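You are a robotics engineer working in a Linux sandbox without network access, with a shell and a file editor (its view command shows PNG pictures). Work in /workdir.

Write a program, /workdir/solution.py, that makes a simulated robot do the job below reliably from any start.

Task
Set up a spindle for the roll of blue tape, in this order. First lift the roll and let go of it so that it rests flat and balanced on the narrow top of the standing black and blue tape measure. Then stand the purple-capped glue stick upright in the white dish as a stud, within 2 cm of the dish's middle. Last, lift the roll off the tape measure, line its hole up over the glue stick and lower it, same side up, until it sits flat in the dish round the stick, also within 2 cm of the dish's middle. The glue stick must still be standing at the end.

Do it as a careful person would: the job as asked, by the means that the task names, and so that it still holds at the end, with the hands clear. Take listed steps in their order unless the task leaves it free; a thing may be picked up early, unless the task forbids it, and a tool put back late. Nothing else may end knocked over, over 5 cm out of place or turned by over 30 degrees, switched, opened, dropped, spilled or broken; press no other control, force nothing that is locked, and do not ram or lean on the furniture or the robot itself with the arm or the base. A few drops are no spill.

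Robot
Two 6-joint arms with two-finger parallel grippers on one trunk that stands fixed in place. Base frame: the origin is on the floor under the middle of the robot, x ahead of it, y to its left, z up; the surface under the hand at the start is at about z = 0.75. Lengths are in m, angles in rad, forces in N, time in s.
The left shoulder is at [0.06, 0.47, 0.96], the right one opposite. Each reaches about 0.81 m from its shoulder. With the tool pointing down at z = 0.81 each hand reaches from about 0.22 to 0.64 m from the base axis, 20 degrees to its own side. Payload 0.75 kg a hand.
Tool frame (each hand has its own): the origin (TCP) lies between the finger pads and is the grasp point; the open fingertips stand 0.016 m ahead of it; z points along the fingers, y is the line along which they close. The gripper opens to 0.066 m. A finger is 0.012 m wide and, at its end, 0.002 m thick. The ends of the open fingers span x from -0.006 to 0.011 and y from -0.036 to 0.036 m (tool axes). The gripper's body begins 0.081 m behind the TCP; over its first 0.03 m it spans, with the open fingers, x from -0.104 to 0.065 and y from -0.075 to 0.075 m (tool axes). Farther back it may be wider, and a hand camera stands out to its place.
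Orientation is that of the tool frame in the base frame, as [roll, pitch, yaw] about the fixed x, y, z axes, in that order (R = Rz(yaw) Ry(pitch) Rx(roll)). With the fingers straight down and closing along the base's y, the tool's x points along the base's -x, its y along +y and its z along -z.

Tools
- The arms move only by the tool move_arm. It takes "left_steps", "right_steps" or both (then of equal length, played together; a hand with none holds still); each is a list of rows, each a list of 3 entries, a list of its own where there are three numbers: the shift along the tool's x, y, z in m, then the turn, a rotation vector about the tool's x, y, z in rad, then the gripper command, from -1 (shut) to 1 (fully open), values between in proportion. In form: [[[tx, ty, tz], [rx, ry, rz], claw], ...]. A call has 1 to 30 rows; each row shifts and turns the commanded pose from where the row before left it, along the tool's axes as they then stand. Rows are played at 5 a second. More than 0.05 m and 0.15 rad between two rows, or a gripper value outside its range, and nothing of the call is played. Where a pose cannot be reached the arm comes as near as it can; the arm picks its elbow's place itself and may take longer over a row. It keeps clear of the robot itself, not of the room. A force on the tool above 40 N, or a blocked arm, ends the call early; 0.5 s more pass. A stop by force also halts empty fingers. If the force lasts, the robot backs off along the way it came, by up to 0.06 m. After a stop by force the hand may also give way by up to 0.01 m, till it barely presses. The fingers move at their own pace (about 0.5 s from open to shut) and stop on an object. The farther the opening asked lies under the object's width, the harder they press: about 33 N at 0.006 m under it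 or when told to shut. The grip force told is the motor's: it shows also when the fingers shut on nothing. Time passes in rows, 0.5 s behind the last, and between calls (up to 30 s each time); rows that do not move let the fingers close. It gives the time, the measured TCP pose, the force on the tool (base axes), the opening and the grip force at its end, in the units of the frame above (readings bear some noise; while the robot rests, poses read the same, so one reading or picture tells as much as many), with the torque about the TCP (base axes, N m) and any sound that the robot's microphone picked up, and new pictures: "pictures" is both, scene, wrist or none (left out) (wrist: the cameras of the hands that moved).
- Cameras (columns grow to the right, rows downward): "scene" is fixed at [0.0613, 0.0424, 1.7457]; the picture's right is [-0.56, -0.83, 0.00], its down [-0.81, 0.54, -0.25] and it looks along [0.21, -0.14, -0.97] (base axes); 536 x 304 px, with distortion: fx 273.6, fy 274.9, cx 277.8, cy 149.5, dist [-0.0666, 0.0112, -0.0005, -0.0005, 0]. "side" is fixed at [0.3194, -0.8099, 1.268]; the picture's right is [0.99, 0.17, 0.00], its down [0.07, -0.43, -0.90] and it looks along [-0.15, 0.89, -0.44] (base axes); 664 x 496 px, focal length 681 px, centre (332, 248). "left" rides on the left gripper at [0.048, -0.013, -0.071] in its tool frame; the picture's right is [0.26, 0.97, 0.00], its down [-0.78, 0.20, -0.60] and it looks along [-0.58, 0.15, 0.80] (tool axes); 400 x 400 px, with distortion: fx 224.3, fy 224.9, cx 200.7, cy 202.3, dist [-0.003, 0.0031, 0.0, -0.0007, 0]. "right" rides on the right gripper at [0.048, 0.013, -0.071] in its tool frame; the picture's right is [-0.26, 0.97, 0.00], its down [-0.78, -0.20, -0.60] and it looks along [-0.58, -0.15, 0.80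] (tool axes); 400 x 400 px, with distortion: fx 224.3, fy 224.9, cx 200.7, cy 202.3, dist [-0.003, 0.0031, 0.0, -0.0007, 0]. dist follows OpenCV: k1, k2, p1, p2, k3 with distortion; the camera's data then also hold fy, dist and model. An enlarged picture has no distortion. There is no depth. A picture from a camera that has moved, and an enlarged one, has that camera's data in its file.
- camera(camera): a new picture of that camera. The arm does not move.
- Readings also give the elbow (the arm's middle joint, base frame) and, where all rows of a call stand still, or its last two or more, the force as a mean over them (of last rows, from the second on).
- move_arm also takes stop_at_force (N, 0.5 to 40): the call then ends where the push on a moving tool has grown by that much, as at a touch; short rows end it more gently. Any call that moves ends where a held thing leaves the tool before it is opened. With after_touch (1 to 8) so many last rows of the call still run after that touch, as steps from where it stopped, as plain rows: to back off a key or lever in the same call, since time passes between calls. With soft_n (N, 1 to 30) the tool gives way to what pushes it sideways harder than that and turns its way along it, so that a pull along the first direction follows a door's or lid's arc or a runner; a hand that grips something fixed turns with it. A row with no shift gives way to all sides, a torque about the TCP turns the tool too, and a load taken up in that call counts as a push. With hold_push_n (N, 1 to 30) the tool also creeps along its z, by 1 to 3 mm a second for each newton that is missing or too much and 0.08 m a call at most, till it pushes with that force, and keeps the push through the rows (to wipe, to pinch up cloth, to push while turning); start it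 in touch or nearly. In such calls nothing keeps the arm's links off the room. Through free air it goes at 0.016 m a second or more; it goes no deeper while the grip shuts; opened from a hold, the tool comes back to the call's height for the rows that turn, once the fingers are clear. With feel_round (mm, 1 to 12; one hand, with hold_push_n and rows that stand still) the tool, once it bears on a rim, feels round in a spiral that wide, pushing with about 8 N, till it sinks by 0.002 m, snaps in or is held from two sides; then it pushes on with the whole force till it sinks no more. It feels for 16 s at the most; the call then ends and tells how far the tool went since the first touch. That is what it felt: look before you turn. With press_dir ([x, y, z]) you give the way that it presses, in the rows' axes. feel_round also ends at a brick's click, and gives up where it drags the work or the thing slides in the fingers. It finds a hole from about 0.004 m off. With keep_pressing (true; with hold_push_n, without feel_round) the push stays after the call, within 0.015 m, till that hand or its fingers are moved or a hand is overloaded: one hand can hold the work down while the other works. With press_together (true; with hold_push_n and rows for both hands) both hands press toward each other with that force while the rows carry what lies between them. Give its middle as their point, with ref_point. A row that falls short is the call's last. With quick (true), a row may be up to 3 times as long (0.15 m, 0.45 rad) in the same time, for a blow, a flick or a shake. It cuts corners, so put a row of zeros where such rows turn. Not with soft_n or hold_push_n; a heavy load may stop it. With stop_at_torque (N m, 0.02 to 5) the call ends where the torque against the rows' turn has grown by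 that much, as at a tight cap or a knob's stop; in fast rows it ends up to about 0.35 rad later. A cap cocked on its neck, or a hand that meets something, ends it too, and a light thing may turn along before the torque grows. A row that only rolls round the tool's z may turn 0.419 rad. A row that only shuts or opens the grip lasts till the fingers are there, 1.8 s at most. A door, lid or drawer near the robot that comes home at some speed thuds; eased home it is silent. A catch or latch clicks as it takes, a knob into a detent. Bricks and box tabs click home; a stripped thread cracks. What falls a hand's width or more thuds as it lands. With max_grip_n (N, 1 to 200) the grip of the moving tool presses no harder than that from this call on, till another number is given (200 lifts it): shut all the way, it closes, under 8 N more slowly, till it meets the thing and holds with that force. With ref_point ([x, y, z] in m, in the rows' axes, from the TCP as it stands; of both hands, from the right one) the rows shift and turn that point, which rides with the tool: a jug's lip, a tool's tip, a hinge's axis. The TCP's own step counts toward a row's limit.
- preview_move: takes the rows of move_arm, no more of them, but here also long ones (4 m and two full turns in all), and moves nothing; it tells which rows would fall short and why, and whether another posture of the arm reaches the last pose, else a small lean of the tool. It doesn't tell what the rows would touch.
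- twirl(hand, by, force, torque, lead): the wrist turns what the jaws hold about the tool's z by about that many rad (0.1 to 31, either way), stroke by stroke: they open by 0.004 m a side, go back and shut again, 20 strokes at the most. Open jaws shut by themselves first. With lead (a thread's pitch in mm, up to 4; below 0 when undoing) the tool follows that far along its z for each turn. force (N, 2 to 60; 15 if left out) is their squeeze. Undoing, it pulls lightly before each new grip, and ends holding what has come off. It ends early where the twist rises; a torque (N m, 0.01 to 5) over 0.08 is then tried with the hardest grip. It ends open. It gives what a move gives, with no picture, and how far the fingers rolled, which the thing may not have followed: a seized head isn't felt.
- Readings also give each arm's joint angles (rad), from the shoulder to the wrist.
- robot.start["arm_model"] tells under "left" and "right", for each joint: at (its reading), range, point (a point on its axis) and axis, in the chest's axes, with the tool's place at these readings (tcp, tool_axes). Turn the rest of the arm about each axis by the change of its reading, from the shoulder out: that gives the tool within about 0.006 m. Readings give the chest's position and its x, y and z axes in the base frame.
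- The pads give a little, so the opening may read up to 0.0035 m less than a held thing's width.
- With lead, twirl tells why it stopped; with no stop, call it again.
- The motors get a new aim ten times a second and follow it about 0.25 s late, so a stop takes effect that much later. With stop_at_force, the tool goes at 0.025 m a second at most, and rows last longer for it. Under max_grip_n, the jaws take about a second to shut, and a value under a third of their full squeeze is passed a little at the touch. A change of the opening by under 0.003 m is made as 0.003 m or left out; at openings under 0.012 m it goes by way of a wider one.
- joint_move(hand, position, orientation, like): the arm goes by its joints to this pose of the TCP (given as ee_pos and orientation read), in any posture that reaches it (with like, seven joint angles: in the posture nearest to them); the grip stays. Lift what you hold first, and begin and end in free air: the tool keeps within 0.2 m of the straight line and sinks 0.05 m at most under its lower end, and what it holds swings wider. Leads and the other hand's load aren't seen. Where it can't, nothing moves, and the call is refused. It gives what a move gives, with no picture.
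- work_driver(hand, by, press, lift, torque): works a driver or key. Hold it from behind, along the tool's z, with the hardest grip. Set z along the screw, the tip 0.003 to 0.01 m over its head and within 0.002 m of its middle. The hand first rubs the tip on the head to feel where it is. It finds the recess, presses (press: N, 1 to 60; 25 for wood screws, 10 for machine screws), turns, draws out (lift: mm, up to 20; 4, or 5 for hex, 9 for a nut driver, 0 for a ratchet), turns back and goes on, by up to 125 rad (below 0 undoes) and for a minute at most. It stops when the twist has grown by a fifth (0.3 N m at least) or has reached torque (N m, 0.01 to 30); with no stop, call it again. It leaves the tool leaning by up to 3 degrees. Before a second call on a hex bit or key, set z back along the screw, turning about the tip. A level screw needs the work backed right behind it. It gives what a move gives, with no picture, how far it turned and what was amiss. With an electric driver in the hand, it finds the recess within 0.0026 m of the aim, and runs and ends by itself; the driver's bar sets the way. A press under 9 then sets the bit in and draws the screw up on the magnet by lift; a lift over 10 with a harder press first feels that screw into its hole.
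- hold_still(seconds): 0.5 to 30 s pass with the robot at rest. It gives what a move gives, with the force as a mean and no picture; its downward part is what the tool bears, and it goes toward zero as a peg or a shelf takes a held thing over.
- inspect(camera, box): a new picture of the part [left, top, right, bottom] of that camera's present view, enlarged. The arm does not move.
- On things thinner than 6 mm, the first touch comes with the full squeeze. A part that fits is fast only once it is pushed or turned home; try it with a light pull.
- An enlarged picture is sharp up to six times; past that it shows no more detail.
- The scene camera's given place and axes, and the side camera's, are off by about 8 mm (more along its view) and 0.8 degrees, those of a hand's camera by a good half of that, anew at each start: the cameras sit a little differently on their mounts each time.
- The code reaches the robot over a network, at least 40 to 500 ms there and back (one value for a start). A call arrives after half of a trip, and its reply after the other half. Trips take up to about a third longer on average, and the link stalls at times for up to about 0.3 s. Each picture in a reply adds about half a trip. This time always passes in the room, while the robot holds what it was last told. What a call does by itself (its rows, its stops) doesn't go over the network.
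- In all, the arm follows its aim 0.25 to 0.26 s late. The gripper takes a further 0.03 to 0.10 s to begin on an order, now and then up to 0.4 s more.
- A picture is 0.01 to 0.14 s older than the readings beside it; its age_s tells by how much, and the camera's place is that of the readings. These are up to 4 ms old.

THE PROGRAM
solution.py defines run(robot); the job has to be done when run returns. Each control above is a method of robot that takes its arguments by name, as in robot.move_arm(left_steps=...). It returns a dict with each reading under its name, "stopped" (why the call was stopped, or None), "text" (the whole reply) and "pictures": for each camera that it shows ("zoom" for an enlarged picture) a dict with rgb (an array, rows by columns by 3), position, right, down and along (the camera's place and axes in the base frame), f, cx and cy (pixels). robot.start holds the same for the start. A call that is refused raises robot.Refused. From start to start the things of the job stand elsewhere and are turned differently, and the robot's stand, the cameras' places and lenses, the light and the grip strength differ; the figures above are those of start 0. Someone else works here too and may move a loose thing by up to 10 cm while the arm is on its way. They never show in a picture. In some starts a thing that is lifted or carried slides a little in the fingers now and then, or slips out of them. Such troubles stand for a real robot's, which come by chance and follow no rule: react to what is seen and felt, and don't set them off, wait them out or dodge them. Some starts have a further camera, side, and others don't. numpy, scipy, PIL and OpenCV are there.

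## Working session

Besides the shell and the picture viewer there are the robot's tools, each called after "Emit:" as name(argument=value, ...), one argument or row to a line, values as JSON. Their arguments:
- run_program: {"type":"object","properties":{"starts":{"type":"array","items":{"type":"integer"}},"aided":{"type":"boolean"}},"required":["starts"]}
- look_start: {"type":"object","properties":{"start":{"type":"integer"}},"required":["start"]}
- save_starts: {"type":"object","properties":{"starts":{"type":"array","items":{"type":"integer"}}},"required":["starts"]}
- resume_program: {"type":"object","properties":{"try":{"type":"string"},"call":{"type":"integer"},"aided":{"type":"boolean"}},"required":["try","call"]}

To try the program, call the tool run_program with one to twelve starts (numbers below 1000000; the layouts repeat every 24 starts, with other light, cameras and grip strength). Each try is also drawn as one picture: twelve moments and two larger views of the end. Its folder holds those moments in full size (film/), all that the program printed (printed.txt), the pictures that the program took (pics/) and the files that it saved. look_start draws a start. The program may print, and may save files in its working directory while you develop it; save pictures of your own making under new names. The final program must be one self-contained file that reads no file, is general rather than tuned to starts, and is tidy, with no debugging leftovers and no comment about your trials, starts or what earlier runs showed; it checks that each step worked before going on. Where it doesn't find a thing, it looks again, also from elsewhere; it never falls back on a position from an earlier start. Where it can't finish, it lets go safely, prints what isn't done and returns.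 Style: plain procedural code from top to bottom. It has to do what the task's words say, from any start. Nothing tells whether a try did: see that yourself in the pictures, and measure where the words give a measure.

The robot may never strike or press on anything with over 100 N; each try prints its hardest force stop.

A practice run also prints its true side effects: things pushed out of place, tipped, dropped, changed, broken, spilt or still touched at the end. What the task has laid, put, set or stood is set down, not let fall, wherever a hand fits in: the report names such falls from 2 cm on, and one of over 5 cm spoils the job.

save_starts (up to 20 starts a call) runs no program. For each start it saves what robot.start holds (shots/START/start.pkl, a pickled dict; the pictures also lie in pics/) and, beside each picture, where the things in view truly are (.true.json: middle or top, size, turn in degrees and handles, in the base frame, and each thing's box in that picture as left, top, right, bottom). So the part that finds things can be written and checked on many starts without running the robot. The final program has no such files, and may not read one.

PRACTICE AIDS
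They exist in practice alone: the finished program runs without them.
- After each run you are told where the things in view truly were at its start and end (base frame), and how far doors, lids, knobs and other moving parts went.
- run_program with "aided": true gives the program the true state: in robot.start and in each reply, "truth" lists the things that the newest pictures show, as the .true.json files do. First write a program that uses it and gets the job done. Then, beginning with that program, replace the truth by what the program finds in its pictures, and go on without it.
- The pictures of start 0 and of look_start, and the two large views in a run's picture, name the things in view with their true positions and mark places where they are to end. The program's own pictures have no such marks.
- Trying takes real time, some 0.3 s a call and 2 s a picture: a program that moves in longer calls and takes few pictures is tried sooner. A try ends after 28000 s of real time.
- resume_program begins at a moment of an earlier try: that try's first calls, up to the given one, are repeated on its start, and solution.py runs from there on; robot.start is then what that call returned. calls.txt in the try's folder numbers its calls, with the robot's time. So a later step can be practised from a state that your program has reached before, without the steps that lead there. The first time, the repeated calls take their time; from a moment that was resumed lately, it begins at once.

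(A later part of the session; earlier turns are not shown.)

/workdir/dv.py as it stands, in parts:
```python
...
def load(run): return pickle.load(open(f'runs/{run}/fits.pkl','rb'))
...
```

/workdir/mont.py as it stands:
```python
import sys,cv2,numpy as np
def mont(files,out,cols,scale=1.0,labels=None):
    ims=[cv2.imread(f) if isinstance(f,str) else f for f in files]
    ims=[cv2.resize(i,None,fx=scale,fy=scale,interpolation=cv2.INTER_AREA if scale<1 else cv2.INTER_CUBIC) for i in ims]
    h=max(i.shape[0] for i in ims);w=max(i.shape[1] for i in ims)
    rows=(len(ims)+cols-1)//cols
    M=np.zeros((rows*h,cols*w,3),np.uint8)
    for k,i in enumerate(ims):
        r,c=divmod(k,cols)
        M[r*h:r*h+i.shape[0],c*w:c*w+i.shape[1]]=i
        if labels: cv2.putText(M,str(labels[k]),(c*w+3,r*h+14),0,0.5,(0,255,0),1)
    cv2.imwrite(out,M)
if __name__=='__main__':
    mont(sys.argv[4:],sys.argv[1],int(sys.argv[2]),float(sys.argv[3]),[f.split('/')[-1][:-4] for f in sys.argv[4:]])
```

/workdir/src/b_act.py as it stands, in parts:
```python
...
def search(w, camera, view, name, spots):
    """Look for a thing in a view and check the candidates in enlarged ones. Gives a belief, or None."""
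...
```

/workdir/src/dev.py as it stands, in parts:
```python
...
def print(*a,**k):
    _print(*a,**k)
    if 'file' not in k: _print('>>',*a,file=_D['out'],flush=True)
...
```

Emit:
run_program(
  starts=[100,101,102,103,104,105,106,107,108,109,110,111],
)

```text
start 100: the program ran to its end; ended at 301 s after 327 calls; force stops 0; side effects: none; picture: runs/040_start100/film.png
truly, at the start (base frame, m): insulating tape middle [0.301, -0.076, 0.759], turned -176.0 degrees; tape measure middle [0.284, 0.107, 0.783], turned 169.0 degrees; glue stick middle [0.426, -0.405, 0.798], turned 132.0 degrees; trinket dish middle [0.304, -0.401, 0.762], turned -80.0 degrees; scale hook middle [0.531, -0.083, 0.757], turned to -0.1 degrees (shut -100.0, open 100.0); scale ring middle [0.557, -0.084, 0.764], turned to 15.1 degrees (shut -100.0, open 100.0); spool of fishing line middle [0.365, -0.588, 0.76], turned -90.0 degrees; battery lid middle [0.6, -0.084, 0.778], turned to -0.0 degrees (shut 0.0, open 120.0); treble hook middle [0.608, 0.096, 0.757], turned 175.0 degrees; scale power button middle [0.649, -0.067, 0.78], slid to -0.0 (shut 0.0, open 0.002); scale zero button middle [0.648, -0.085, 0.78], slid to -0.0 (shut 0.0, open 0.002); scale unit button middle [0.648, -0.102, 0.78], slid to -0.0 (shut 0.0, open 0.002); shad lure middle [0.634, 0.131, 0.757], turned -99.0 degrees; fish scale middle [0.655, -0.085, 0.764], turned -91.0 degrees; small link pack middle [0.667, 0.066, 0.754], turned -77.0 degrees
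truly, at the end (base frame, m): insulating tape middle [0.304, -0.402, 0.767], turned -144.0 degrees; tape measure middle [0.284, 0.107, 0.783], turned 169.0 degrees; glue stick middle [0.305, -0.4, 0.806], turned 148.0 degrees; trinket dish middle [0.304, -0.401, 0.762], turned -80.0 degrees; spool of fishing line middle [0.365, -0.588, 0.76], turned -90.0 degrees; charging cord middle [0.61, 0.465, 0.755]
truly, parts that move: scale hook turns from -100 (shut) to 100 (open) degrees: -0.1 at the start, -0.1 to -0.1 on the way, -0.1 at the end; scale ring turns from -100 (shut) to 100 (open) degrees: 15.1 at the start, 15.1 to 15.1 on the way, 15.1 at the end; battery lid turns from 0 (shut) to 120 (open) degrees: -0 at the start, -0 to -0 on the way, -0 at the end; scale power button slides from 0 (shut) to 2 (open) mm: -0 at the start, -0 to -0 on the way, -0 at the end; scale zero button slides from 0 (shut) to 2 (open) mm: -0 at the start, -0 to -0 on the way, -0 at the end; scale unit button slides from 0 (shut) to 2 (open) mm: -0 at the start, -0 to -0 on the way, -0 at the end; load stem slides from -1 (shut) to 6 (open) mm: -0 at the start, -0 to -0 on the way, -0 at the end; battery lid catch turns from 0 (shut) to 30 (open) degrees: -0 at the start, -0 to -0 on the way, -0 at the end
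The spindle is set up.

start 101: the program ran to its end; ended at 484 s after 565 calls; force stops 0; side effects: none; picture: runs/040_start101/film.png
truly, at the start (base frame, m): insulating tape middle [0.269, 0.173, 0.759], turned 25.0 degrees; tape measure middle [0.438, 0.336, 0.783], turned -135.0 degrees; glue stick middle [0.253, -0.149, 0.798], turned -53.0 degrees; trinket dish middle [0.458, 0.089, 0.762], turned 63.0 degrees; scale hook middle [0.531, 0.017, 0.757], turned to -0.1 degrees (shut -100.0, open 100.0); battery lid middle [0.6, 0.016, 0.778], turned to -0.0 degrees (shut 0.0, open 120.0); lamp shade middle [0.764, 0.499, 0.999], turned to -0.0 degrees (shut -35.0, open 50.0); treble hook middle [0.6, 0.246, 0.757], turned 170.0 degrees; scale unit button middle [0.648, -0.002, 0.78], slid to -0.0 (shut 0.0, open 0.002); scale zero button middle [0.648, 0.015, 0.78], slid to -0.0 (shut 0.0, open 0.002); scale power button middle [0.649, 0.033, 0.78], slid to -0.0 (shut 0.0, open 0.002); charging cord middle [0.61, 0.565, 0.755]; spool of fishing line middle [0.365, -0.322, 0.76], turned -90.0 degrees; shad lure middle [0.634, 0.231, 0.757], turned -99.0 degrees; earphone lead middle [0.692, 0.426, 0.751]; treble hook middle [0.608, 0.196, 0.757], turned 175.0 degrees
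truly, at the end (base frame, m): insulating tape middle [0.457, 0.088, 0.767], turned 38.0 degrees; tape measure middle [0.438, 0.336, 0.783], turned -135.0 degrees; glue stick middle [0.458, 0.087, 0.806], turned -23.0 degrees; trinket dish middle [0.458, 0.089, 0.762], turned 63.0 degrees; spool of fishing line middle [0.365, -0.322, 0.76], turned -90.0 degrees; charging cord middle [0.61, 0.565, 0.755]
truly, parts that move: scale hook turns from -100 (shut) to 100 (open) degrees: -0.1 at the start, -0.1 to -0.1 on the way, -0.1 at the end; battery lid turns from 0 (shut) to 120 (open) degrees: -0 at the start, -0 to -0 on the way, -0 at the end; lamp shade turns from -35 (shut) to 50 (open) degrees: -0 at the start, -0 to -0 on the way, -0 at the end; scale unit button slides from 0 (shut) to 2 (open) mm: -0 at the start, -0 to -0 on the way, -0 at the end; scale zero button slides from 0 (shut) to 2 (open) mm: -0 at the start, -0 to -0 on the way, -0 at the end; scale power button slides from 0 (shut) to 2 (open) mm: -0 at the start, -0 to -0 on the way, -0 at the end; gooseneck turns from -25 (shut) to 35 (open) degrees: -0 at the start, -0 to -0 on the way, -0 at the end; link pack lid turns from 0 (shut) to 170 (open) degrees: -0 at the start, -0 to -0 on the way, -0 at the end
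The spindle is set up.

start 102: the program ran to its end; ended at 319 s after 374 calls; force stops 0; side effects: none; picture: runs/040_start102/film.png
truly, at the start (base frame, m): insulating tape middle [0.322, 0.044, 0.759], turned 57.0 degrees; tape measure middle [0.393, 0.168, 0.783], turned 41.0 degrees; glue stick middle [0.432, -0.271, 0.798], turned 153.0 degrees; trinket dish middle [0.45, 0.013, 0.762], turned -82.0 degrees; spool of fishing line middle [0.462, -0.41, 0.76], turned -90.0 degrees; scale hook middle [0.531, -0.033, 0.757], turned to -0.1 degrees (shut -100.0, open 100.0); battery lid catch middle [0.586, -0.049, 0.778], turned to -0.0 degrees (shut 0.0, open 30.0); battery lid middle [0.6, -0.035, 0.778], turned to -0.0 degrees (shut 0.0, open 120.0); scale unit button middle [0.648, -0.053, 0.78], slid to -0.0 (shut 0.0, open 0.002); scale zero button middle [0.648, -0.035, 0.78], slid to -0.0 (shut 0.0, open 0.002); scale power button middle [0.648, -0.018, 0.78], slid to -0.0 (shut 0.0, open 0.002); fish scale middle [0.655, -0.035, 0.764], turned -91.0 degrees; mouse pad middle [0.709, -0.195, 0.751], turned -91.0 degrees; shad lure middle [0.634, 0.181, 0.757], turned -99.0 degrees; computer mouse middle [0.728, -0.173, 0.771], turned -80.0 degrees; small link pack middle [0.667, 0.115, 0.754], turned -77.0 degrees
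truly, at the end (base frame, m): insulating tape middle [0.453, 0.018, 0.767], turned 123.0 degrees; tape measure middle [0.393, 0.168, 0.783], turned 42.0 degrees; glue stick middle [0.455, 0.019, 0.806], turned 179.0 degrees; trinket dish middle [0.452, 0.015, 0.762], turned -82.0 degrees; spool of fishing line middle [0.462, -0.41, 0.76], turned -90.0 degrees; charging cord middle [0.61, 0.515, 0.755]
truly, parts that move: scale hook turns from -100 (shut) to 100 (open) degrees: -0.1 at the start, -0.1 to -0.1 on the way, -0.1 at the end; battery lid catch turns from 0 (shut) to 30 (open) degrees: -0 at the start, -0 to -0 on the way, -0 at the end; battery lid turns from 0 (shut) to 120 (open) degrees: -0 at the start, -0 to -0 on the way, -0 at the end; scale unit button slides from 0 (shut) to 2 (open) mm: -0 at the start, -0 to -0 on the way, -0 at the end; scale zero button slides from 0 (shut) to 2 (open) mm: -0 at the start, -0 to -0 on the way, -0 at the end; scale power button slides from 0 (shut) to 2 (open) mm: -0 at the start, -0 to -0 on the way, -0 at the end; link pack lid turns from 0 (shut) to 170 (open) degrees: -0 at the start, -0 to -0 on the way, -0 at the end; lamp shade turns from -35 (shut) to 50 (open) degrees: -0 at the start, -0 to -0 on the way, -0 at the end
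Setback: the roll is not where it was.
The spindle is set up.

start 103: the program ran to its end; ended at 458 s after 503 calls; force stops 0; side effects: none; picture: runs/040_start103/film.png
truly, at the start (base frame, m): insulating tape middle [0.383, 0.086, 0.759], turned -173.0 degrees; tape measure middle [0.461, 0.07, 0.783], turned 89.0 degrees; glue stick middle [0.342, -0.377, 0.798], turned 18.0 degrees; trinket dish middle [0.382, -0.187, 0.762], turned 13.0 degrees; spool of fishing line middle [0.365, -0.447, 0.76], turned -90.0 degrees; scale hook middle [0.531, -0.033, 0.757], turned to -0.1 degrees (shut -100.0, open 100.0); battery lid middle [0.6, -0.034, 0.778], turned to -0.0 degrees (shut 0.0, open 120.0); treble hook middle [0.608, 0.146, 0.757], turned 175.0 degrees; treble hook middle [0.6, 0.196, 0.757], turned 170.0 degrees; scale power button middle [0.649, -0.017, 0.78], slid to -0.0 (shut 0.0, open 0.002); scale zero button middle [0.648, -0.035, 0.78], slid to -0.0 (shut 0.0, open 0.002); scale unit button middle [0.648, -0.052, 0.78], slid to -0.0 (shut 0.0, open 0.002); fish scale middle [0.655, -0.035, 0.764], turned -91.0 degrees; shad lure middle [0.634, 0.181, 0.757], turned -99.0 degrees; small link pack middle [0.667, 0.116, 0.754], turned -77.0 degrees; link pack lid middle [0.703, 0.121, 0.76], turned to -0.0 degrees (shut 0.0, open 170.0)
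truly, at the end (base frame, m): insulating tape middle [0.381, -0.189, 0.767], turned 130.0 degrees; tape measure middle [0.462, 0.069, 0.783], turned 89.0 degrees; glue stick middle [0.381, -0.187, 0.806], turned 43.0 degrees; trinket dish middle [0.382, -0.187, 0.762], turned 12.0 degrees; spool of fishing line middle [0.365, -0.447, 0.76], turned -90.0 degrees; charging cord middle [0.61, 0.515, 0.755]
truly, parts that move: scale hook turns from -100 (shut) to 100 (open) degrees: -0.1 at the start, -0.1 to -0.1 on the way, -0.1 at the end; battery lid turns from 0 (shut) to 120 (open) degrees: -0 at the start, -0 to -0 on the way, -0 at the end; scale power button slides from 0 (shut) to 2 (open) mm: -0 at the start, -0 to -0 on the way, -0 at the end; scale zero button slides from 0 (shut) to 2 (open) mm: -0 at the start, -0 to -0 on the way, -0 at the end; scale unit button slides from 0 (shut) to 2 (open) mm: -0 at the start, -0 to -0 on the way, -0 at the end; link pack lid turns from 0 (shut) to 170 (open) degrees: -0 at the start, -0 to -0 on the way, -0 at the end; scale ring turns from -100 (shut) to 100 (open) degrees: 15.1 at the start, 15.1 to 15.1 on the way, 15.1 at the end; battery lid catch turns from 0 (shut) to 30 (open) degrees: -0 at the start, -0 to -0 on the way, -0 at the end
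Setback: the roll is not where it was.
The spindle is set up.

start 104: the program ran to its end; ended at 408 s after 450 calls; force stops 0; side effects: none; picture: runs/040_start104/film.png
truly, at the start (base frame, m): insulating tape middle [0.399, 0.038, 0.759], turned -140.0 degrees; tape measure middle [0.42, 0.192, 0.783], turned -12.0 degrees; glue stick middle [0.297, -0.181, 0.798], turned -98.0 degrees; trinket dish middle [0.45, -0.107, 0.762], turned -76.0 degrees; scale hook middle [0.531, -0.083, 0.757], turned to -0.1 degrees (shut -100.0, open 100.0); battery lid middle [0.6, -0.084, 0.778], turned to -0.0 degrees (shut 0.0, open 120.0); treble hook middle [0.6, 0.146, 0.757], turned 170.0 degrees; treble hook middle [0.608, 0.096, 0.757], turned 175.0 degrees
truly, at the end (base frame, m): insulating tape middle [0.452, -0.106, 0.767], turned -174.0 degrees; tape measure middle [0.42, 0.192, 0.783], turned -12.0 degrees; glue stick middle [0.451, -0.107, 0.806], turned -105.0 degrees; trinket dish middle [0.45, -0.107, 0.762], turned -76.0 degrees; spool of fishing line middle [0.365, -0.428, 0.76], turned -90.0 degrees; charging cord middle [0.61, 0.465, 0.755]
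truly, parts that move: scale hook turns from -100 (shut) to 100 (open) degrees: -0.1 at the start, -0.1 to -0.1 on the way, -0.1 at the end; battery lid turns from 0 (shut) to 120 (open) degrees: -0 at the start, -0 to -0 on the way, -0 at the end; scale power button slides from 0 (shut) to 2 (open) mm: -0 at the start, -0 to -0 on the way, -0 at the end; scale zero button slides from 0 (shut) to 2 (open) mm: -0 at the start, -0 to -0 on the way, -0 at the end; scale unit button slides from 0 (shut) to 2 (open) mm: -0 at the start, -0 to -0 on the way, -0 at the end; link pack lid turns from 0 (shut) to 170 (open) degrees: -0 at the start, -0 to -0 on the way, -0 at the end; load stem slides from -1 (shut) to 6 (open) mm: -0 at the start, -0 to -0 on the way, -0 at the end; scale ring turns from -100 (shut) to 100 (open) degrees: 15.1 at the start, 15.1 to 15.1 on the way, 15.1 at the end
The spindle is set up.

start 105: the program ran to its end; ended at 392 s after 315 calls; force stops 0; side effects: none; picture: runs/040_start105/film.png
truly, at the start (base frame, m): insulating tape middle [0.276, 0.187, 0.759], turned 152.0 degrees; tape measure middle [0.224, 0.345, 0.783], turned 62.0 degrees; glue stick middle [0.444, -0.096, 0.798], turned 5.0 degrees; trinket dish middle [0.293, -0.012, 0.762], turned -55.0 degrees; battery lid middle [0.413, 0.365, 0.778], turned to -0.0 degrees (shut 0.0, open 120.0); scale unit button middle [0.46, 0.386, 0.78], slid to -0.0 (shut 0.0, open 0.002); scale zero button middle [0.448, 0.398, 0.78], slid to -0.0 (shut 0.0, open 0.002); scale power button middle [0.436, 0.411, 0.78], slid to -0.0 (shut 0.0, open 0.002); load stem middle [0.39, 0.342, 0.764], slid to -0.0 (shut -0.001, open 0.006); scale hook middle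 [0.363, 0.316, 0.757], turned to -0.1 degrees (shut -100.0, open 100.0); fish scale middle [0.452, 0.403, 0.764], turned -46.0 degrees; computer mouse middle [0.601, 0.357, 0.771], turned -35.0 degrees; mouse pad middle [0.604, 0.329, 0.751], turned -45.0 degrees; small link pack middle [0.355, 0.518, 0.754], turned -32.0 degrees; split ring middle [0.302, 0.507, 0.756], turned -140.0 degrees; link pack lid middle [0.376, 0.547, 0.76], turned to -0.0 degrees (shut 0.0, open 170.0)
truly, at the end (base frame, m): insulating tape middle [0.293, -0.012, 0.767], turned 149.0 degrees; tape measure middle [0.222, 0.346, 0.783], turned 63.0 degrees; glue stick middle [0.295, -0.011, 0.806], turned 22.0 degrees; trinket dish middle [0.293, -0.012, 0.762], turned -55.0 degrees; split ring middle [0.302, 0.507, 0.756], turned -140.0 degrees; shad lure middle [0.285, 0.541, 0.757], turned -54.0 degrees; link pack lid middle [0.376, 0.547, 0.76], turned to -0.0 degrees (shut 0.0, open 170.0); small link pack middle [0.355, 0.518, 0.754], turned -32.0 degrees; scale power button middle [0.436, 0.411, 0.78], slid to -0.0 (shut 0.0, open 0.002); battery lid middle [0.413, 0.365, 0.778], turned to -0.0 degrees (shut 0.0, open 120.0); scale zero button middle [0.448, 0.398, 0.78], slid to -0.0 (shut 0.0, open 0.002); scale unit button middle [0.46, 0.386, 0.78], slid to -0.0 (shut 0.0, open 0.002); load stem middle [0.39, 0.342, 0.764], slid to -0.0 (shut -0.001, open 0.006); fish scale middle [0.452, 0.403, 0.764], turned -46.0 degrees; scale hook middle [0.363, 0.316, 0.757], turned to -0.1 degrees (shut -100.0, open 100.0); laptop lid middle [0.513, 0.741, 0.773], turned to -0.0 degrees (shut 0.0, open 108.0)
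truly, parts that move: battery lid turns from 0 (shut) to 120 (open) degrees: -0 at the start, -0 to -0 on the way, -0 at the end; scale unit button slides from 0 (shut) to 2 (open) mm: -0 at the start, -0 to -0 on the way, -0 at the end; scale zero button slides from 0 (shut) to 2 (open) mm: -0 at the start, -0 to -0 on the way, -0 at the end; scale power button slides from 0 (shut) to 2 (open) mm: -0 at the start, -0 to -0 on the way, -0 at the end; load stem slides from -1 (shut) to 6 (open) mm: -0 at the start, -0 to -0 on the way, -0 at the end; scale hook turns from -100 (shut) to 100 (open) degrees: -0.1 at the start, -0.1 to -0.1 on the way, -0.1 at the end; link pack lid turns from 0 (shut) to 170 (open) degrees: -0 at the start, -0 to -0 on the way, -0 at the end; scale ring turns from -100 (shut) to 100 (open) degrees: 15.1 at the start, 15.1 to 15.1 on the way, 15.1 at the end
The spindle is set up.

start 106: the program ran to its end; ended at 360 s after 334 calls; force stops 0; side effects: none; picture: runs/040_start106/film.png
truly, at the start (base frame, m): insulating tape middle [0.27, -0.075, 0.759], turned -50.0 degrees; tape measure middle [0.302, 0.084, 0.783], turned -166.0 degrees; glue stick middle [0.455, -0.507, 0.798], turned 176.0 degrees; trinket dish middle [0.306, -0.301, 0.762], turned -13.0 degrees; scale hook middle [0.531, -0.033, 0.757], turned to -0.1 degrees (shut -100.0, open 100.0); spool of fishing line middle [0.365, -0.565, 0.76], turned -90.0 degrees; battery lid middle [0.6, -0.034, 0.778], turned to -0.0 degrees (shut 0.0, open 120.0); scale unit button middle [0.648, -0.052, 0.78], slid to -0.0 (shut 0.0, open 0.002); scale zero button middle [0.648, -0.035, 0.78], slid to -0.0 (shut 0.0, open 0.002); scale power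 button middle [0.649, -0.017, 0.78], slid to -0.0 (shut 0.0, open 0.002); fish scale middle [0.655, -0.035, 0.764], turned -91.0 degrees; treble hook middle [0.608, 0.146, 0.757], turned 175.0 degrees; treble hook middle [0.6, 0.196, 0.757], turned 170.0 degrees
truly, at the end (base frame, m): insulating tape middle [0.31, -0.302, 0.767], turned -49.0 degrees; tape measure middle [0.302, 0.084, 0.783], turned -166.0 degrees; glue stick middle [0.312, -0.298, 0.806], turned -143.0 degrees; trinket dish middle [0.306, -0.301, 0.762], turned -13.0 degrees; spool of fishing line middle [0.365, -0.565, 0.76], turned -90.0 degrees; laptop charger middle [0.275, 0.79, 0.8], turned -90.0 degrees; charging cord middle [0.61, 0.515, 0.755]
truly, parts that move: scale hook turns from -100 (shut) to 100 (open) degrees: -0.1 at the start, -0.1 to -0.1 on the way, -0.1 at the end; battery lid turns from 0 (shut) to 120 (open) degrees: -0 at the start, -0 to -0 on the way, -0 at the end; scale unit button slides from 0 (shut) to 2 (open) mm: -0 at the start, -0 to -0 on the way, -0 at the end; scale zero button slides from 0 (shut) to 2 (open) mm: -0 at the start, -0 to -0 on the way, -0 at the end; scale power button slides from 0 (shut) to 2 (open) mm: -0 at the start, -0 to -0 on the way, -0 at the end; link pack lid turns from 0 (shut) to 170 (open) degrees: -0 at the start, -0 to -0 on the way, -0 at the end; scale ring turns from -100 (shut) to 100 (open) degrees: 15.1 at the start, 15.1 to 15.1 on the way, 15.1 at the end; load stem slides from -1 (shut) to 6 (open) mm: -0 at the start, -0 to -0 on the way, -0 at the end
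The spindle is set up.

start 107: the program ran to its end; ended at 508 s after 559 calls; force stops 4, the hardest at 40 N; side effects: none; picture: runs/040_start107/film.png
truly, at the start (base frame, m): insulating tape middle [0.334, 0.011, 0.759], turned -31.0 degrees; tape measure middle [0.371, 0.112, 0.783], turned -166.0 degrees; glue stick middle [0.453, -0.335, 0.798], turned 66.0 degrees; trinket dish middle [0.359, -0.229, 0.762], turned 121.0 degrees; spool of fishing line middle [0.415, -0.595, 0.76], turned -90.0 degrees; scale hook middle [0.581, -0.033, 0.757], turned to -0.1 degrees (shut -100.0, open 100.0); battery lid middle [0.65, -0.034, 0.778], turned to -0.0 degrees (shut 0.0, open 120.0); scale power button middle [0.699, -0.017, 0.78], slid to -0.0 (shut 0.0, open 0.002); scale zero button middle [0.698, -0.035, 0.78], slid to -0.0 (shut 0.0, open 0.002); scale unit button middle [0.698, -0.052, 0.78], slid to -0.0 (shut 0.0, open 0.002)
truly, at the end (base frame, m): insulating tape middle [0.358, -0.231, 0.767], turned -151.0 degrees; tape measure middle [0.371, 0.113, 0.783], turned -166.0 degrees; glue stick middle [0.359, -0.229, 0.806], turned 89.0 degrees; trinket dish middle [0.359, -0.229, 0.762], turned 121.0 degrees; spool of fishing line middle [0.415, -0.595, 0.76], turned -90.0 degrees
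truly, parts that move: scale hook turns from -100 (shut) to 100 (open) degrees: -0.1 at the start, -0.1 to -0.1 on the way, -0.1 at the end; battery lid turns from 0 (shut) to 120 (open) degrees: -0 at the start, -0 to -0 on the way, -0 at the end; scale power button slides from 0 (shut) to 2 (open) mm: -0 at the start, -0 to -0 on the way, -0 at the end; scale zero button slides from 0 (shut) to 2 (open) mm: -0 at the start, -0 to -0 on the way, -0 at the end; scale unit button slides from 0 (shut) to 2 (open) mm: -0 at the start, -0 to -0 on the way, -0 at the end; link pack lid turns from 0 (shut) to 170 (open) degrees: -0 at the start, -0 to -0 on the way, -0 at the end; battery lid catch turns from 0 (shut) to 30 (open) degrees: -0 at the start, -0 to -0 on the way, -0 at the end; scale ring turns from -100 (shut) to 100 (open) degrees: 15.1 at the start, 15.1 to 15.1 on the way, 15.1 at the end
Setback: the roll is not in the fingers.
The spindle is set up.

start 108: the program ran to its end; ended at 583 s after 617 calls; force stops 0; side effects: none; picture: runs/040_start108/film.png
truly, at the start (base frame, m): insulating tape middle [0.435, -0.182, 0.759], turned 16.0 degrees; tape measure middle [0.449, 0.126, 0.783], turned -108.0 degrees; glue stick middle [0.4, -0.43, 0.798], turned 155.0 degrees; trinket dish middle [0.455, -0.299, 0.762], turned -176.0 degrees; spool of fishing line middle [0.415, -0.569, 0.76], turned -90.0 degrees; scale hook middle [0.581, -0.033, 0.757], turned to -0.1 degrees (shut -100.0, open 100.0); battery lid middle [0.65, -0.034, 0.778], turned to -0.0 degrees (shut 0.0, open 120.0)
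truly, at the end (base frame, m): insulating tape middle [0.453, -0.296, 0.767], turned -24.0 degrees; tape measure middle [0.449, 0.126, 0.783], turned -107.0 degrees; glue stick middle [0.454, -0.298, 0.806], turned 169.0 degrees; trinket dish middle [0.455, -0.299, 0.762], turned -176.0 degrees; spool of fishing line middle [0.415, -0.569, 0.76], turned -90.0 degrees; laptop charger middle [0.325, 0.79, 0.8], turned -90.0 degrees
truly, parts that move: scale hook turns from -100 (shut) to 100 (open) degrees: -0.1 at the start, -0.1 to -0.1 on the way, -0.1 at the end; battery lid turns from 0 (shut) to 120 (open) degrees: -0 at the start, -0 to -0 on the way, -0 at the end; scale unit button slides from 0 (shut) to 2 (open) mm: -0 at the start, -0 to -0 on the way, -0 at the end; scale zero button slides from 0 (shut) to 2 (open) mm: -0 at the start, -0 to -0 on the way, -0 at the end; scale power button slides from 0 (shut) to 2 (open) mm: -0 at the start, -0 to -0 on the way, -0 at the end; link pack lid turns from 0 (shut) to 170 (open) degrees: -0 at the start, -0 to -0 on the way, -0 at the end; battery lid catch turns from 0 (shut) to 30 (open) degrees: -0 at the start, -0 to -0 on the way, -0 at the end; load stem slides from -1 (shut) to 6 (open) mm: -0 at the start, -0 to -0 on the way, -0 at the end
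Setback: the roll is not in the fingers.
The spindle is set up.

start 109: the program ran to its end; ended at 1309 s after 1051 calls; force stops 0; side effects: none; picture: runs/040_start109/film.png
truly, at the start (base frame, m): insulating tape middle [0.488, 0.028, 0.759], turned -3.0 degrees; tape measure middle [0.376, 0.243, 0.783], turned -137.0 degrees; glue stick middle [0.341, -0.33, 0.798], turned 9.0 degrees; trinket dish middle [0.502, -0.162, 0.762], turned -119.0 degrees; spool of fishing line middle [0.415, -0.492, 0.76], turned -90.0 degrees; scale hook middle [0.581, -0.033, 0.757], turned to -0.1 degrees (shut -100.0, open 100.0); battery lid middle [0.65, -0.035, 0.778], turned to -0.0 degrees (shut 0.0, open 120.0)
truly, at the end (base frame, m): insulating tape middle [0.502, -0.161, 0.767], turned 54.0 degrees; tape measure middle [0.376, 0.243, 0.783], turned -137.0 degrees; glue stick middle [0.502, -0.161, 0.806], turned 18.0 degrees; trinket dish middle [0.502, -0.162, 0.762], turned -119.0 degrees; spool of fishing line middle [0.415, -0.492, 0.76], turned -90.0 degrees; laptop charger middle [0.325, 0.79, 0.8], turned -90.0 degrees; lamp plug middle [0.325, 0.885, 0.786], turned -90.0 degrees
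truly, parts that move: scale hook turns from -100 (shut) to 100 (open) degrees: -0.1 at the start, -0.1 to -0.1 on the way, -0.1 at the end; battery lid turns from 0 (shut) to 120 (open) degrees: -0 at the start, -0 to -0 on the way, -0 at the end; scale power button slides from 0 (shut) to 2 (open) mm: -0 at the start, -0 to -0 on the way, -0 at the end; scale zero button slides from 0 (shut) to 2 (open) mm: -0 at the start, -0 to -0 on the way, -0 at the end; scale unit button slides from 0 (shut) to 2 (open) mm: -0 at the start, -0 to -0 on the way, -0 at the end; link pack lid turns from 0 (shut) to 170 (open) degrees: -0 at the start, -0 to -0 on the way, -0 at the end; load stem slides from -1 (shut) to 6 (open) mm: -0 at the start, -0 to -0 on the way, -0 at the end; scale ring turns from -100 (shut) to 100 (open) degrees: 15.1 at the start, 15.1 to 15.1 on the way, 15.1 at the end
Setback: the roll is not where it was.
Setback: the roll is not where it should be.
Setback: the roll is not where it should be.
Setback: the roll is not in the fingers.
The spindle is set up.

start 110: the program ran to its end; ended at 497 s after 438 calls; force stops 0; side effects: none; picture: runs/040_start110/film.png
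truly, at the start (base frame, m): insulating tape middle [0.311, 0.009, 0.759], turned 74.0 degrees; tape measure middle [0.433, 0.076, 0.783], turned -65.0 degrees; glue stick middle [0.425, -0.353, 0.798], turned -145.0 degrees; trinket dish middle [0.299, -0.238, 0.762], turned -50.0 degrees; spool of fishing line middle [0.365, -0.541, 0.76], turned -90.0 degrees; scale hook middle [0.531, -0.033, 0.757], turned to -0.1 degrees (shut -100.0, open 100.0); battery lid catch middle [0.586, -0.049, 0.778], turned to -0.0 degrees (shut 0.0, open 30.0); battery lid middle [0.6, -0.034, 0.778], turned to -0.0 degrees (shut 0.0, open 120.0)
truly, at the end (base frame, m): insulating tape middle [0.297, -0.237, 0.767], turned 62.0 degrees; tape measure middle [0.432, 0.075, 0.783], turned -65.0 degrees; glue stick middle [0.3, -0.237, 0.806], turned -122.0 degrees; trinket dish middle [0.299, -0.238, 0.762], turned -50.0 degrees; spool of fishing line middle [0.365, -0.541, 0.76], turned -90.0 degrees; laptop charger middle [0.275, 0.79, 0.8], turned -90.0 degrees; charging cord middle [0.61, 0.515, 0.755]
truly, parts that move: scale hook turns from -100 (shut) to 100 (open) degrees: -0.1 at the start, -0.1 to -0.1 on the way, -0.1 at the end; battery lid catch turns from 0 (shut) to 30 (open) degrees: -0 at the start, -0 to -0 on the way, -0 at the end; battery lid turns from 0 (shut) to 120 (open) degrees: -0 at the start, -0 to -0 on the way, -0 at the end; scale power button slides from 0 (shut) to 2 (open) mm: -0 at the start, -0 to -0 on the way, -0 at the end; scale zero button slides from 0 (shut) to 2 (open) mm: -0 at the start, -0 to -0 on the way, -0 at the end; scale unit button slides from 0 (shut) to 2 (open) mm: -0 at the start, -0 to -0 on the way, -0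 at the end; link pack lid turns from 0 (shut) to 170 (open) degrees: -0 at the start, -0 to -0 on the way, -0 at the end; scale ring turns from -100 (shut) to 100 (open) degrees: 15.1 at the start, 15.1 to 15.1 on the way, 15.1 at the end
The spindle is set up.

start 111: the program ran to its end; ended at 292 s after 337 calls; force stops 0; side effects: none; picture: runs/040_start111/film.png
truly, at the start (base frame, m): insulating tape middle [0.302, -0.144, 0.759], turned 135.0 degrees; tape measure middle [0.311, -0.023, 0.783], turned 42.0 degrees; glue stick middle [0.386, -0.432, 0.798], turned -6.0 degrees; trinket dish middle [0.426, -0.24, 0.762], turned -168.0 degrees; spool of fishing line middle [0.415, -0.602, 0.76], turned -90.0 degrees; scale hook middle [0.581, -0.033, 0.757], turned to -0.1 degrees (shut -100.0, open 100.0); battery lid middle [0.65, -0.035, 0.778], turned to -0.0 degrees (shut 0.0, open 120.0)
truly, at the end (base frame, m): insulating tape middle [0.423, -0.239, 0.767], turned 108.0 degrees; tape measure middle [0.311, -0.023, 0.783], turned 42.0 degrees; glue stick middle [0.425, -0.24, 0.806], turned 16.0 degrees; trinket dish middle [0.426, -0.24, 0.762], turned -167.0 degrees; spool of fishing line middle [0.415, -0.602, 0.76], turned -90.0 degrees
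truly, parts that move: scale hook turns from -100 (shut) to 100 (open) degrees: -0.1 at the start, -0.1 to -0.1 on the way, -0.1 at the end; battery lid turns from 0 (shut) to 120 (open) degrees: -0 at the start, -0 to -0 on the way, -0 at the end; scale unit button slides from 0 (shut) to 2 (open) mm: -0 at the start, -0 to -0 on the way, -0 at the end; scale zero button slides from 0 (shut) to 2 (open) mm: -0 at the start, -0 to -0 on the way, -0 at the end; scale power button slides from 0 (shut) to 2 (open) mm: -0 at the start, -0 to -0 on the way, -0 at the end; link pack lid turns from 0 (shut) to 170 (open) degrees: -0 at the start, -0 to -0 on the way, -0 at the end; scale ring turns from -100 (shut) to 100 (open) degrees: 15.1 at the start, 15.1 to 15.1 on the way, 15.1 at the end; load stem slides from -1 (shut) to 6 (open) mm: -0 at the start, -0 to -0 on the way, -0 at the end
The spindle is set up.
```

View /workdir/runs/040_start109/film.png

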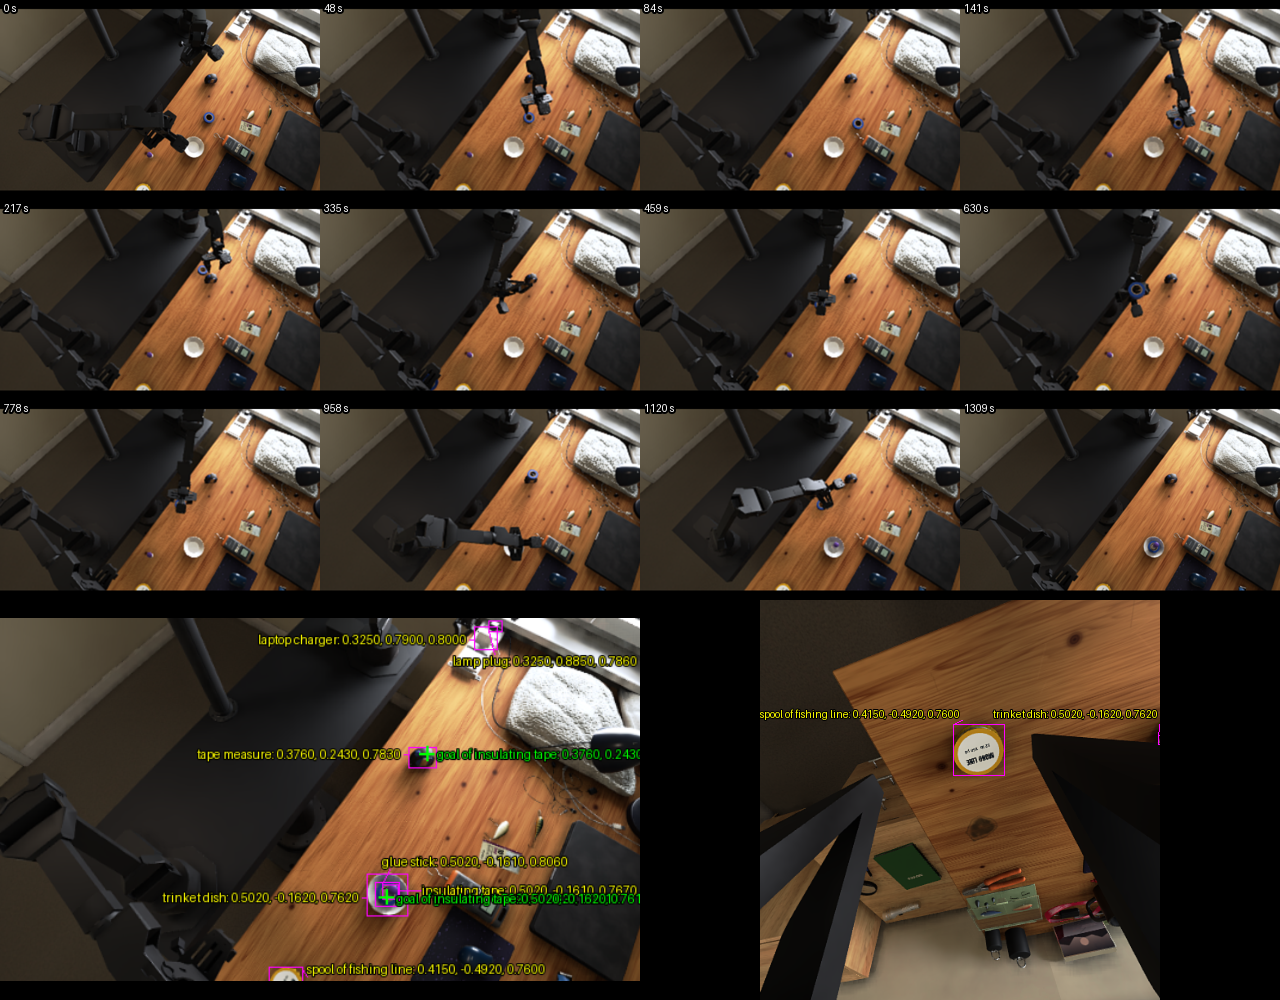

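```bash
cd /workdir; cp solution.py src/final.v1.py; ls runs/040_start107 runs/040_start107/film; ls runs/040_start107/pics | wc -l; ls runs/040_start107/pics | head -8; grep -v "move_arm$\|inspect$" runs/040_start107/calls.txt | head; cat runs/040_start107/pics/$(ls runs/040_start107/pics | grep json | sed -n 30p) | tr -d ' \n' | cut -c1-600
```

```text
runs/040_start107:
calls.txt
film
film.png
pics
printed.txt
solution.py

runs/040_start107/film:
00_0s.png
01_24s.png
02_46s.png
03_78s.png
04_101s.png
05_127s.png
06_159s.png
07_201s.png
08_252s.png
09_347s.png
10_430s.png
11_508s.png
304
000_left.json
000_left.png
000_right.json
000_right.png
000_scene.json
000_scene.png
000_side.json
000_side.png
{"position":[0.3741,0.2397,1.0082],"right":[0.5894,0.8076,0.0227],"down":[0.5012,-0.3875,0.7737],"along":[0.6336,-0.4446,-0.6331],"f":224.3,"cx":200.2,"cy":202.1,"age_s":0.122}
```

```bash
cd /workdir && cat > pl.py <<'E'
import sys,glob,json,re,numpy as np
run=sys.argv[1];out=[]
for f in sorted(glob.glob(f'runs/{run}/pics/*.png'),key=lambda f:(int(re.search(r'/(\d+)_',f[f.index('pics'):])[1]),f)):
    try: j=json.load(open(f[:-3]+'json'))
    except Exception: j={}
    p=j.get('position',[0,0,0]);out.append((f.split('/')[-1][:-4],p,j.get('f')))
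last=None
for n,p,f in out:
    k='S' if p[2]>1.5 else 'h'
    if k=='S' and f<400: print('\nSURVEY',n,end=' ')
    elif k=='h': last=n; print(n.split('_')[0],end=' ') if len(sys.argv)>2 else None
E
python3 pl.py 040_start109 | tr '\n' ' '; ls runs/040_start109/pics/*.png | wc -l; ls runs/040_start109/pics/*.png | sed -n '20,26p'
```

```text
 SURVEY 000_scene  SURVEY 015_zoom  SURVEY 077_zoom  SURVEY 212_zoom  SURVEY 354_zoom  SURVEY 470_zoom  SURVEY 621_zoom  SURVEY 733_zoom  SURVEY 831_zoom  SURVEY 930_zoom  SURVEY 990_zoom  SURVEY 1109_zoom 288
runs/040_start109/pics/037_zoom.png
runs/040_start109/pics/038_zoom.png
runs/040_start109/pics/045_zoom.png
runs/040_start109/pics/047_zoom.png
runs/040_start109/pics/077_zoom.png
runs/040_start109/pics/078_zoom.png
runs/040_start109/pics/079_zoom.png
```

```bash
cd /workdir/runs/040_start109/pics && ls *.png | sed 's/_.*//' | sort -n | awk '($1>150&&$1<215)||($1>290&&$1<358)||($1>440&&$1<472)' | tr '\n' ' '; python3 - <<'E'
import glob,re,subprocess
n=sorted(int(f.split('_')[0]) for f in glob.glob('*_zoom.png'))
sel=[]
for s in (212,354,470):
    i=n.index(s);sel+=n[i-5:i+1]
subprocess.run(['python3','/workdir/mont.py','/workdir/v/a.png','6','0.55']+[f'{k:03}_zoom.png' for k in sel])
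E
```

```text
155 158 159 160 163 166 167 170 171 173 175 177 178 184 210 212 213 214 309 311 313 315 352 354 355 356 357 446 467 470 471 
```

View /workdir/v/a.png

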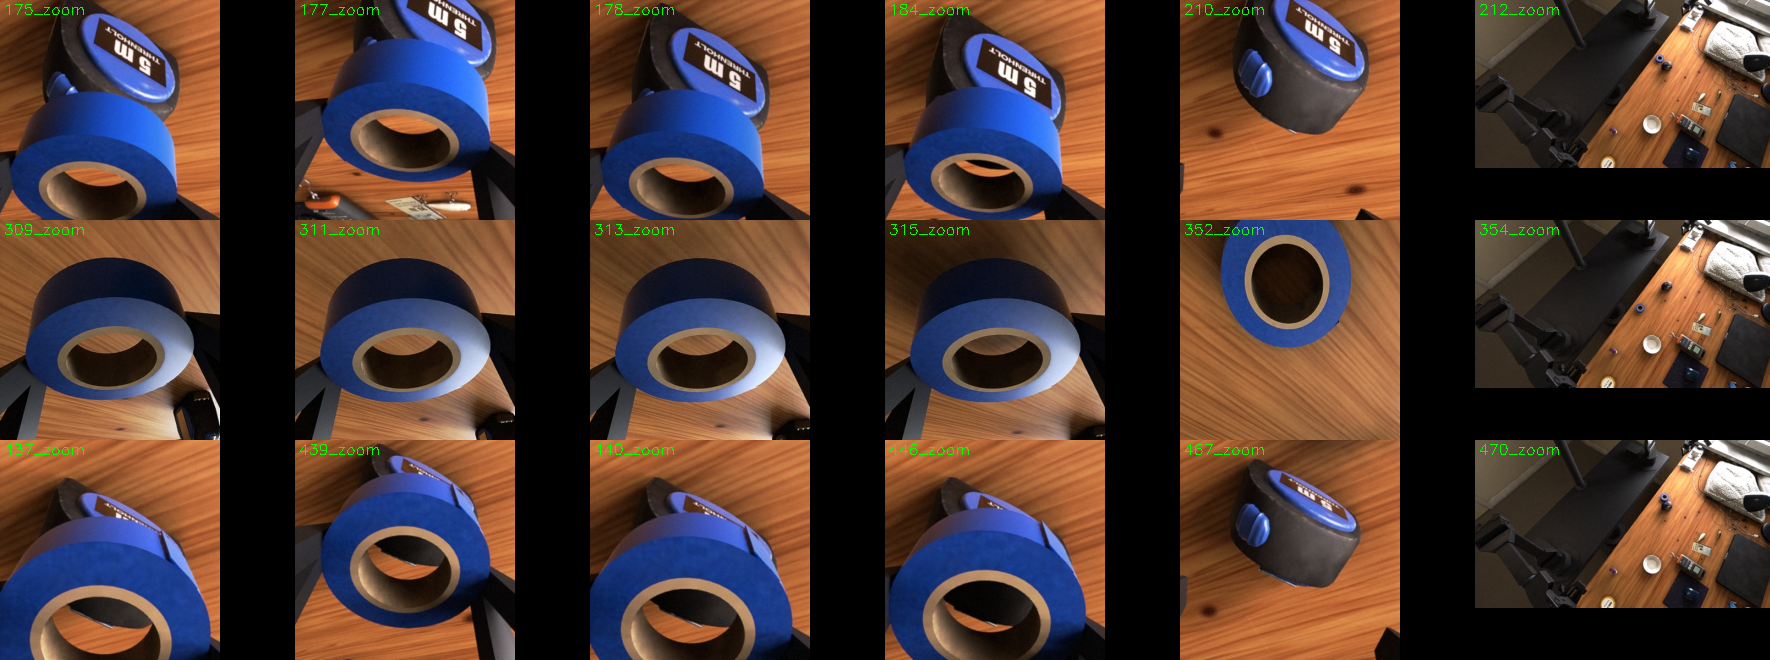

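```bash
cd /workdir && awk '{print $1":"substr($4,1,1)}' runs/040_start109/calls.txt | sed -n '150,205p;400,450p' | tr '\n' ' '; echo; ls runs/040_start109/pics/*_zoom.png | sed 's/.*\///; s/_.*//' | sort -n | head -24 | tr '\n' ' '; echo; grep inspect runs/040_start109/calls.txt | head -24 | awk '{print $1}' | tr '\n' ' '; python3 - <<'E'
import glob
n=sorted(int(f.split('/')[-1].split('_')[0]) for f in glob.glob('/workdir/runs/040_start109/pics/*_zoom.png'))
c=[int(l.split()[0]) for l in open('/workdir/runs/040_start109/calls.txt') if 'inspect' in l]
print(len(n),len(c),{a:b for a,b in zip(n,c) if a in(175,178,184,210,440,446,467)})
E
```

```text
150:i 151:i 152:m 153:m 154:m 155:m 156:m 157:i 158:m 159:m 160:m 161:m 162:m 163:m 164:m 165:m 166:m 167:m 168:m 169:m 170:m 171:m 172:m 173:m 174:m 175:m 176:m 177:m 178:m 179:m 180:i 181:m 182:i 183:i 184:i 185:i 186:i 187:m 188:i 189:i 190:m 191:i 192:i 193:i 194:m 195:i 196:i 197:i 198:m 199:i 200:i 201:m 202:m 203:m 204:m 205:i 400:i 401:m 402:m 403:m 404:m 405:m 406:m 407:m 408:m 409:m 410:m 411:m 412:m 413:m 414:m 415:m 416:m 417:m 418:m 419:m 420:m 421:i 422:m 423:i 424:i 425:i 426:i 427:i 428:m 429:i 430:i 431:m 432:i 433:i 434:i 435:m 436:i 437:i 438:i 439:m 440:i 441:i 442:i 443:m 444:m 445:m 446:i 447:i 448:i 449:m 450:i 
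005 011 015 016 017 018 019 023 024 026 027 028 032 033 034 037 038 045 047 077 078 079 080 081 
4 9 12 13 14 15 16 18 19 21 22 23 26 27 28 30 31 37 39 63 64 65 66 67 284 284 {175: 148, 178: 151, 184: 157, 210: 180, 440: 395, 446: 400, 467: 421}
```

```bash
cd /workdir && sed -n '157,168p;400,409p' runs/040_start109/calls.txt | tr '\n' ';'; cat > solution.py <<'E'
import numpy as np
def run(robot):
    z=[0,0,0]
    def show(tag,r):
        c=robot.camera(camera='left');t=c.get('truth');t=t.get('things') if isinstance(t,dict) else t
        print(tag,np.round(np.array(r['left_ee_pos'])*1e3,1),round(r['left_finger_gap']*1e3,1),r['left_wrist_force'],[(x['name'][:6],x['centre'],x.get('tilt')) for x in t if x['name'] in('insulating tape','tape measure')])
    show('start',robot.start)
    for claw,sq in ((-1,12),(-1,4),(1,4)):
        show(f'{claw} {sq}',robot.move_arm(left_steps=[[z,z,claw]]*3,max_grip_n=sq))
    show('wait',robot.hold_still(seconds=3))
E
```

```text
157 193.0 s inspect;158 194.2 s move_arm;159 195.3 s move_arm;160 196.3 s move_arm;161 197.3 s move_arm;162 198.7 s move_arm;163 200.2 s move_arm;164 202.1 s move_arm;165 203.2 s move_arm;166 204.4 s move_arm;167 205.4 s move_arm;168 206.4 s move_arm;400 510.1 s inspect;401 511.5 s move_arm;402 512.5 s move_arm;403 514.0 s move_arm;404 515.4 s move_arm;405 517.7 s move_arm;406 518.7 s move_arm;407 519.8 s move_arm;408 520.8 s move_arm;409 521.9 s move_arm;
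```

Emit:
resume_program(
  try="040_start109",
  call=161,
  aided=true,
)

```text
start 109: the program ran to its end; ended at 209 s after 9 calls; force stops 0; side effects: insulating tape tipped; picture: runs/041_start109/film.png
truly, at the start (base frame, m): insulating tape middle [0.488, 0.028, 0.759], turned -3.0 degrees; tape measure middle [0.376, 0.243, 0.783], turned -137.0 degrees; glue stick middle [0.341, -0.33, 0.798], turned 9.0 degrees; trinket dish middle [0.502, -0.162, 0.762], turned -119.0 degrees; spool of fishing line middle [0.415, -0.492, 0.76], turned -90.0 degrees; scale hook middle [0.581, -0.033, 0.757], turned to -0.1 degrees (shut -100.0, open 100.0); battery lid middle [0.65, -0.035, 0.778], turned to -0.0 degrees (shut 0.0, open 120.0)
truly, at the end (base frame, m): insulating tape middle [0.32, 0.317, 0.759], turned 53.0 degrees; tape measure middle [0.376, 0.243, 0.783], turned -137.0 degrees; glue stick middle [0.341, -0.33, 0.798], turned 9.0 degrees; trinket dish middle [0.502, -0.162, 0.762], turned -119.0 degrees; spool of fishing line middle [0.415, -0.492, 0.76], turned -90.0 degrees; shad lure middle [0.684, 0.181, 0.757], turned -99.0 degrees; scale hook middle [0.581, -0.033, 0.757], turned to -0.1 degrees (shut -100.0, open 100.0); small link pack middle [0.717, 0.115, 0.754], turned -77.0 degrees; battery lid middle [0.65, -0.035, 0.778], turned to -0.0 degrees (shut 0.0, open 120.0); earphone lead middle [0.742, 0.376, 0.751]; charging cord middle [0.66, 0.515, 0.755]; link pack lid middle [0.753, 0.121, 0.76], turned to -0.0 degrees (shut 0.0, open 170.0); perch lure middle [0.771, 0.266, 0.757], turned -81.0 degrees; scale power button middle [0.698, -0.018, 0.78], slid to -0.0 (shut 0.0, open 0.002);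 scale zero button middle [0.698, -0.035, 0.78], slid to -0.0 (shut 0.0, open 0.002); fish scale middle [0.705, -0.035, 0.764], turned -91.0 degrees
truly, parts that move: scale hook turns from -100 (shut) to 100 (open) degrees: -0.1 at the start, -0.1 to -0.1 on the way, -0.1 at the end; battery lid turns from 0 (shut) to 120 (open) degrees: -0 at the start, -0 to -0 on the way, -0 at the end; scale power button slides from 0 (shut) to 2 (open) mm: -0 at the start, -0 to -0 on the way, -0 at the end; scale zero button slides from 0 (shut) to 2 (open) mm: -0 at the start, -0 to -0 on the way, -0 at the end; scale unit button slides from 0 (shut) to 2 (open) mm: -0 at the start, -0 to -0 on the way, -0 at the end; link pack lid turns from 0 (shut) to 170 (open) degrees: -0 at the start, -0 to -0 on the way, -0 at the end; lamp shade turns from -35 (shut) to 50 (open) degrees: -0 at the start, -0 to -0 on the way, -0 at the end
start [371.3 246.8 842.8] 58.7 [4.0, -2.9, 6.6] [('insula', [0.373, 0.243, 0.826], 1), ('tape m', [0.376, 0.243, 0.783], 0)]
-1 12 [371.2 246.9 842.7] 59.2 [-2.5, 3.5, 3.9] [('insula', [0.373, 0.243, 0.826], 1), ('tape m', [0.376, 0.243, 0.783], 0)]
-1 4 [370.9 247.  842.5] 59.5 [-2.6, 2.9, 3.7] [('insula', [0.372, 0.243, 0.826], 2), ('tape m', [0.376, 0.243, 0.783], 0)]
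1 4 [371.4 247.7 842.3] 66.0 [2.8, -1.4, 1.0] [('insula', [0.32, 0.317, 0.759], 180), ('tape m', [0.376, 0.243, 0.783], 1)]
wait [371.  247.8 842.1] 66.0 [1.6, 0.4, 0.4] [('insula', [0.32, 0.317, 0.759], 180), ('tape m', [0.376, 0.243, 0.783], 1)]
```

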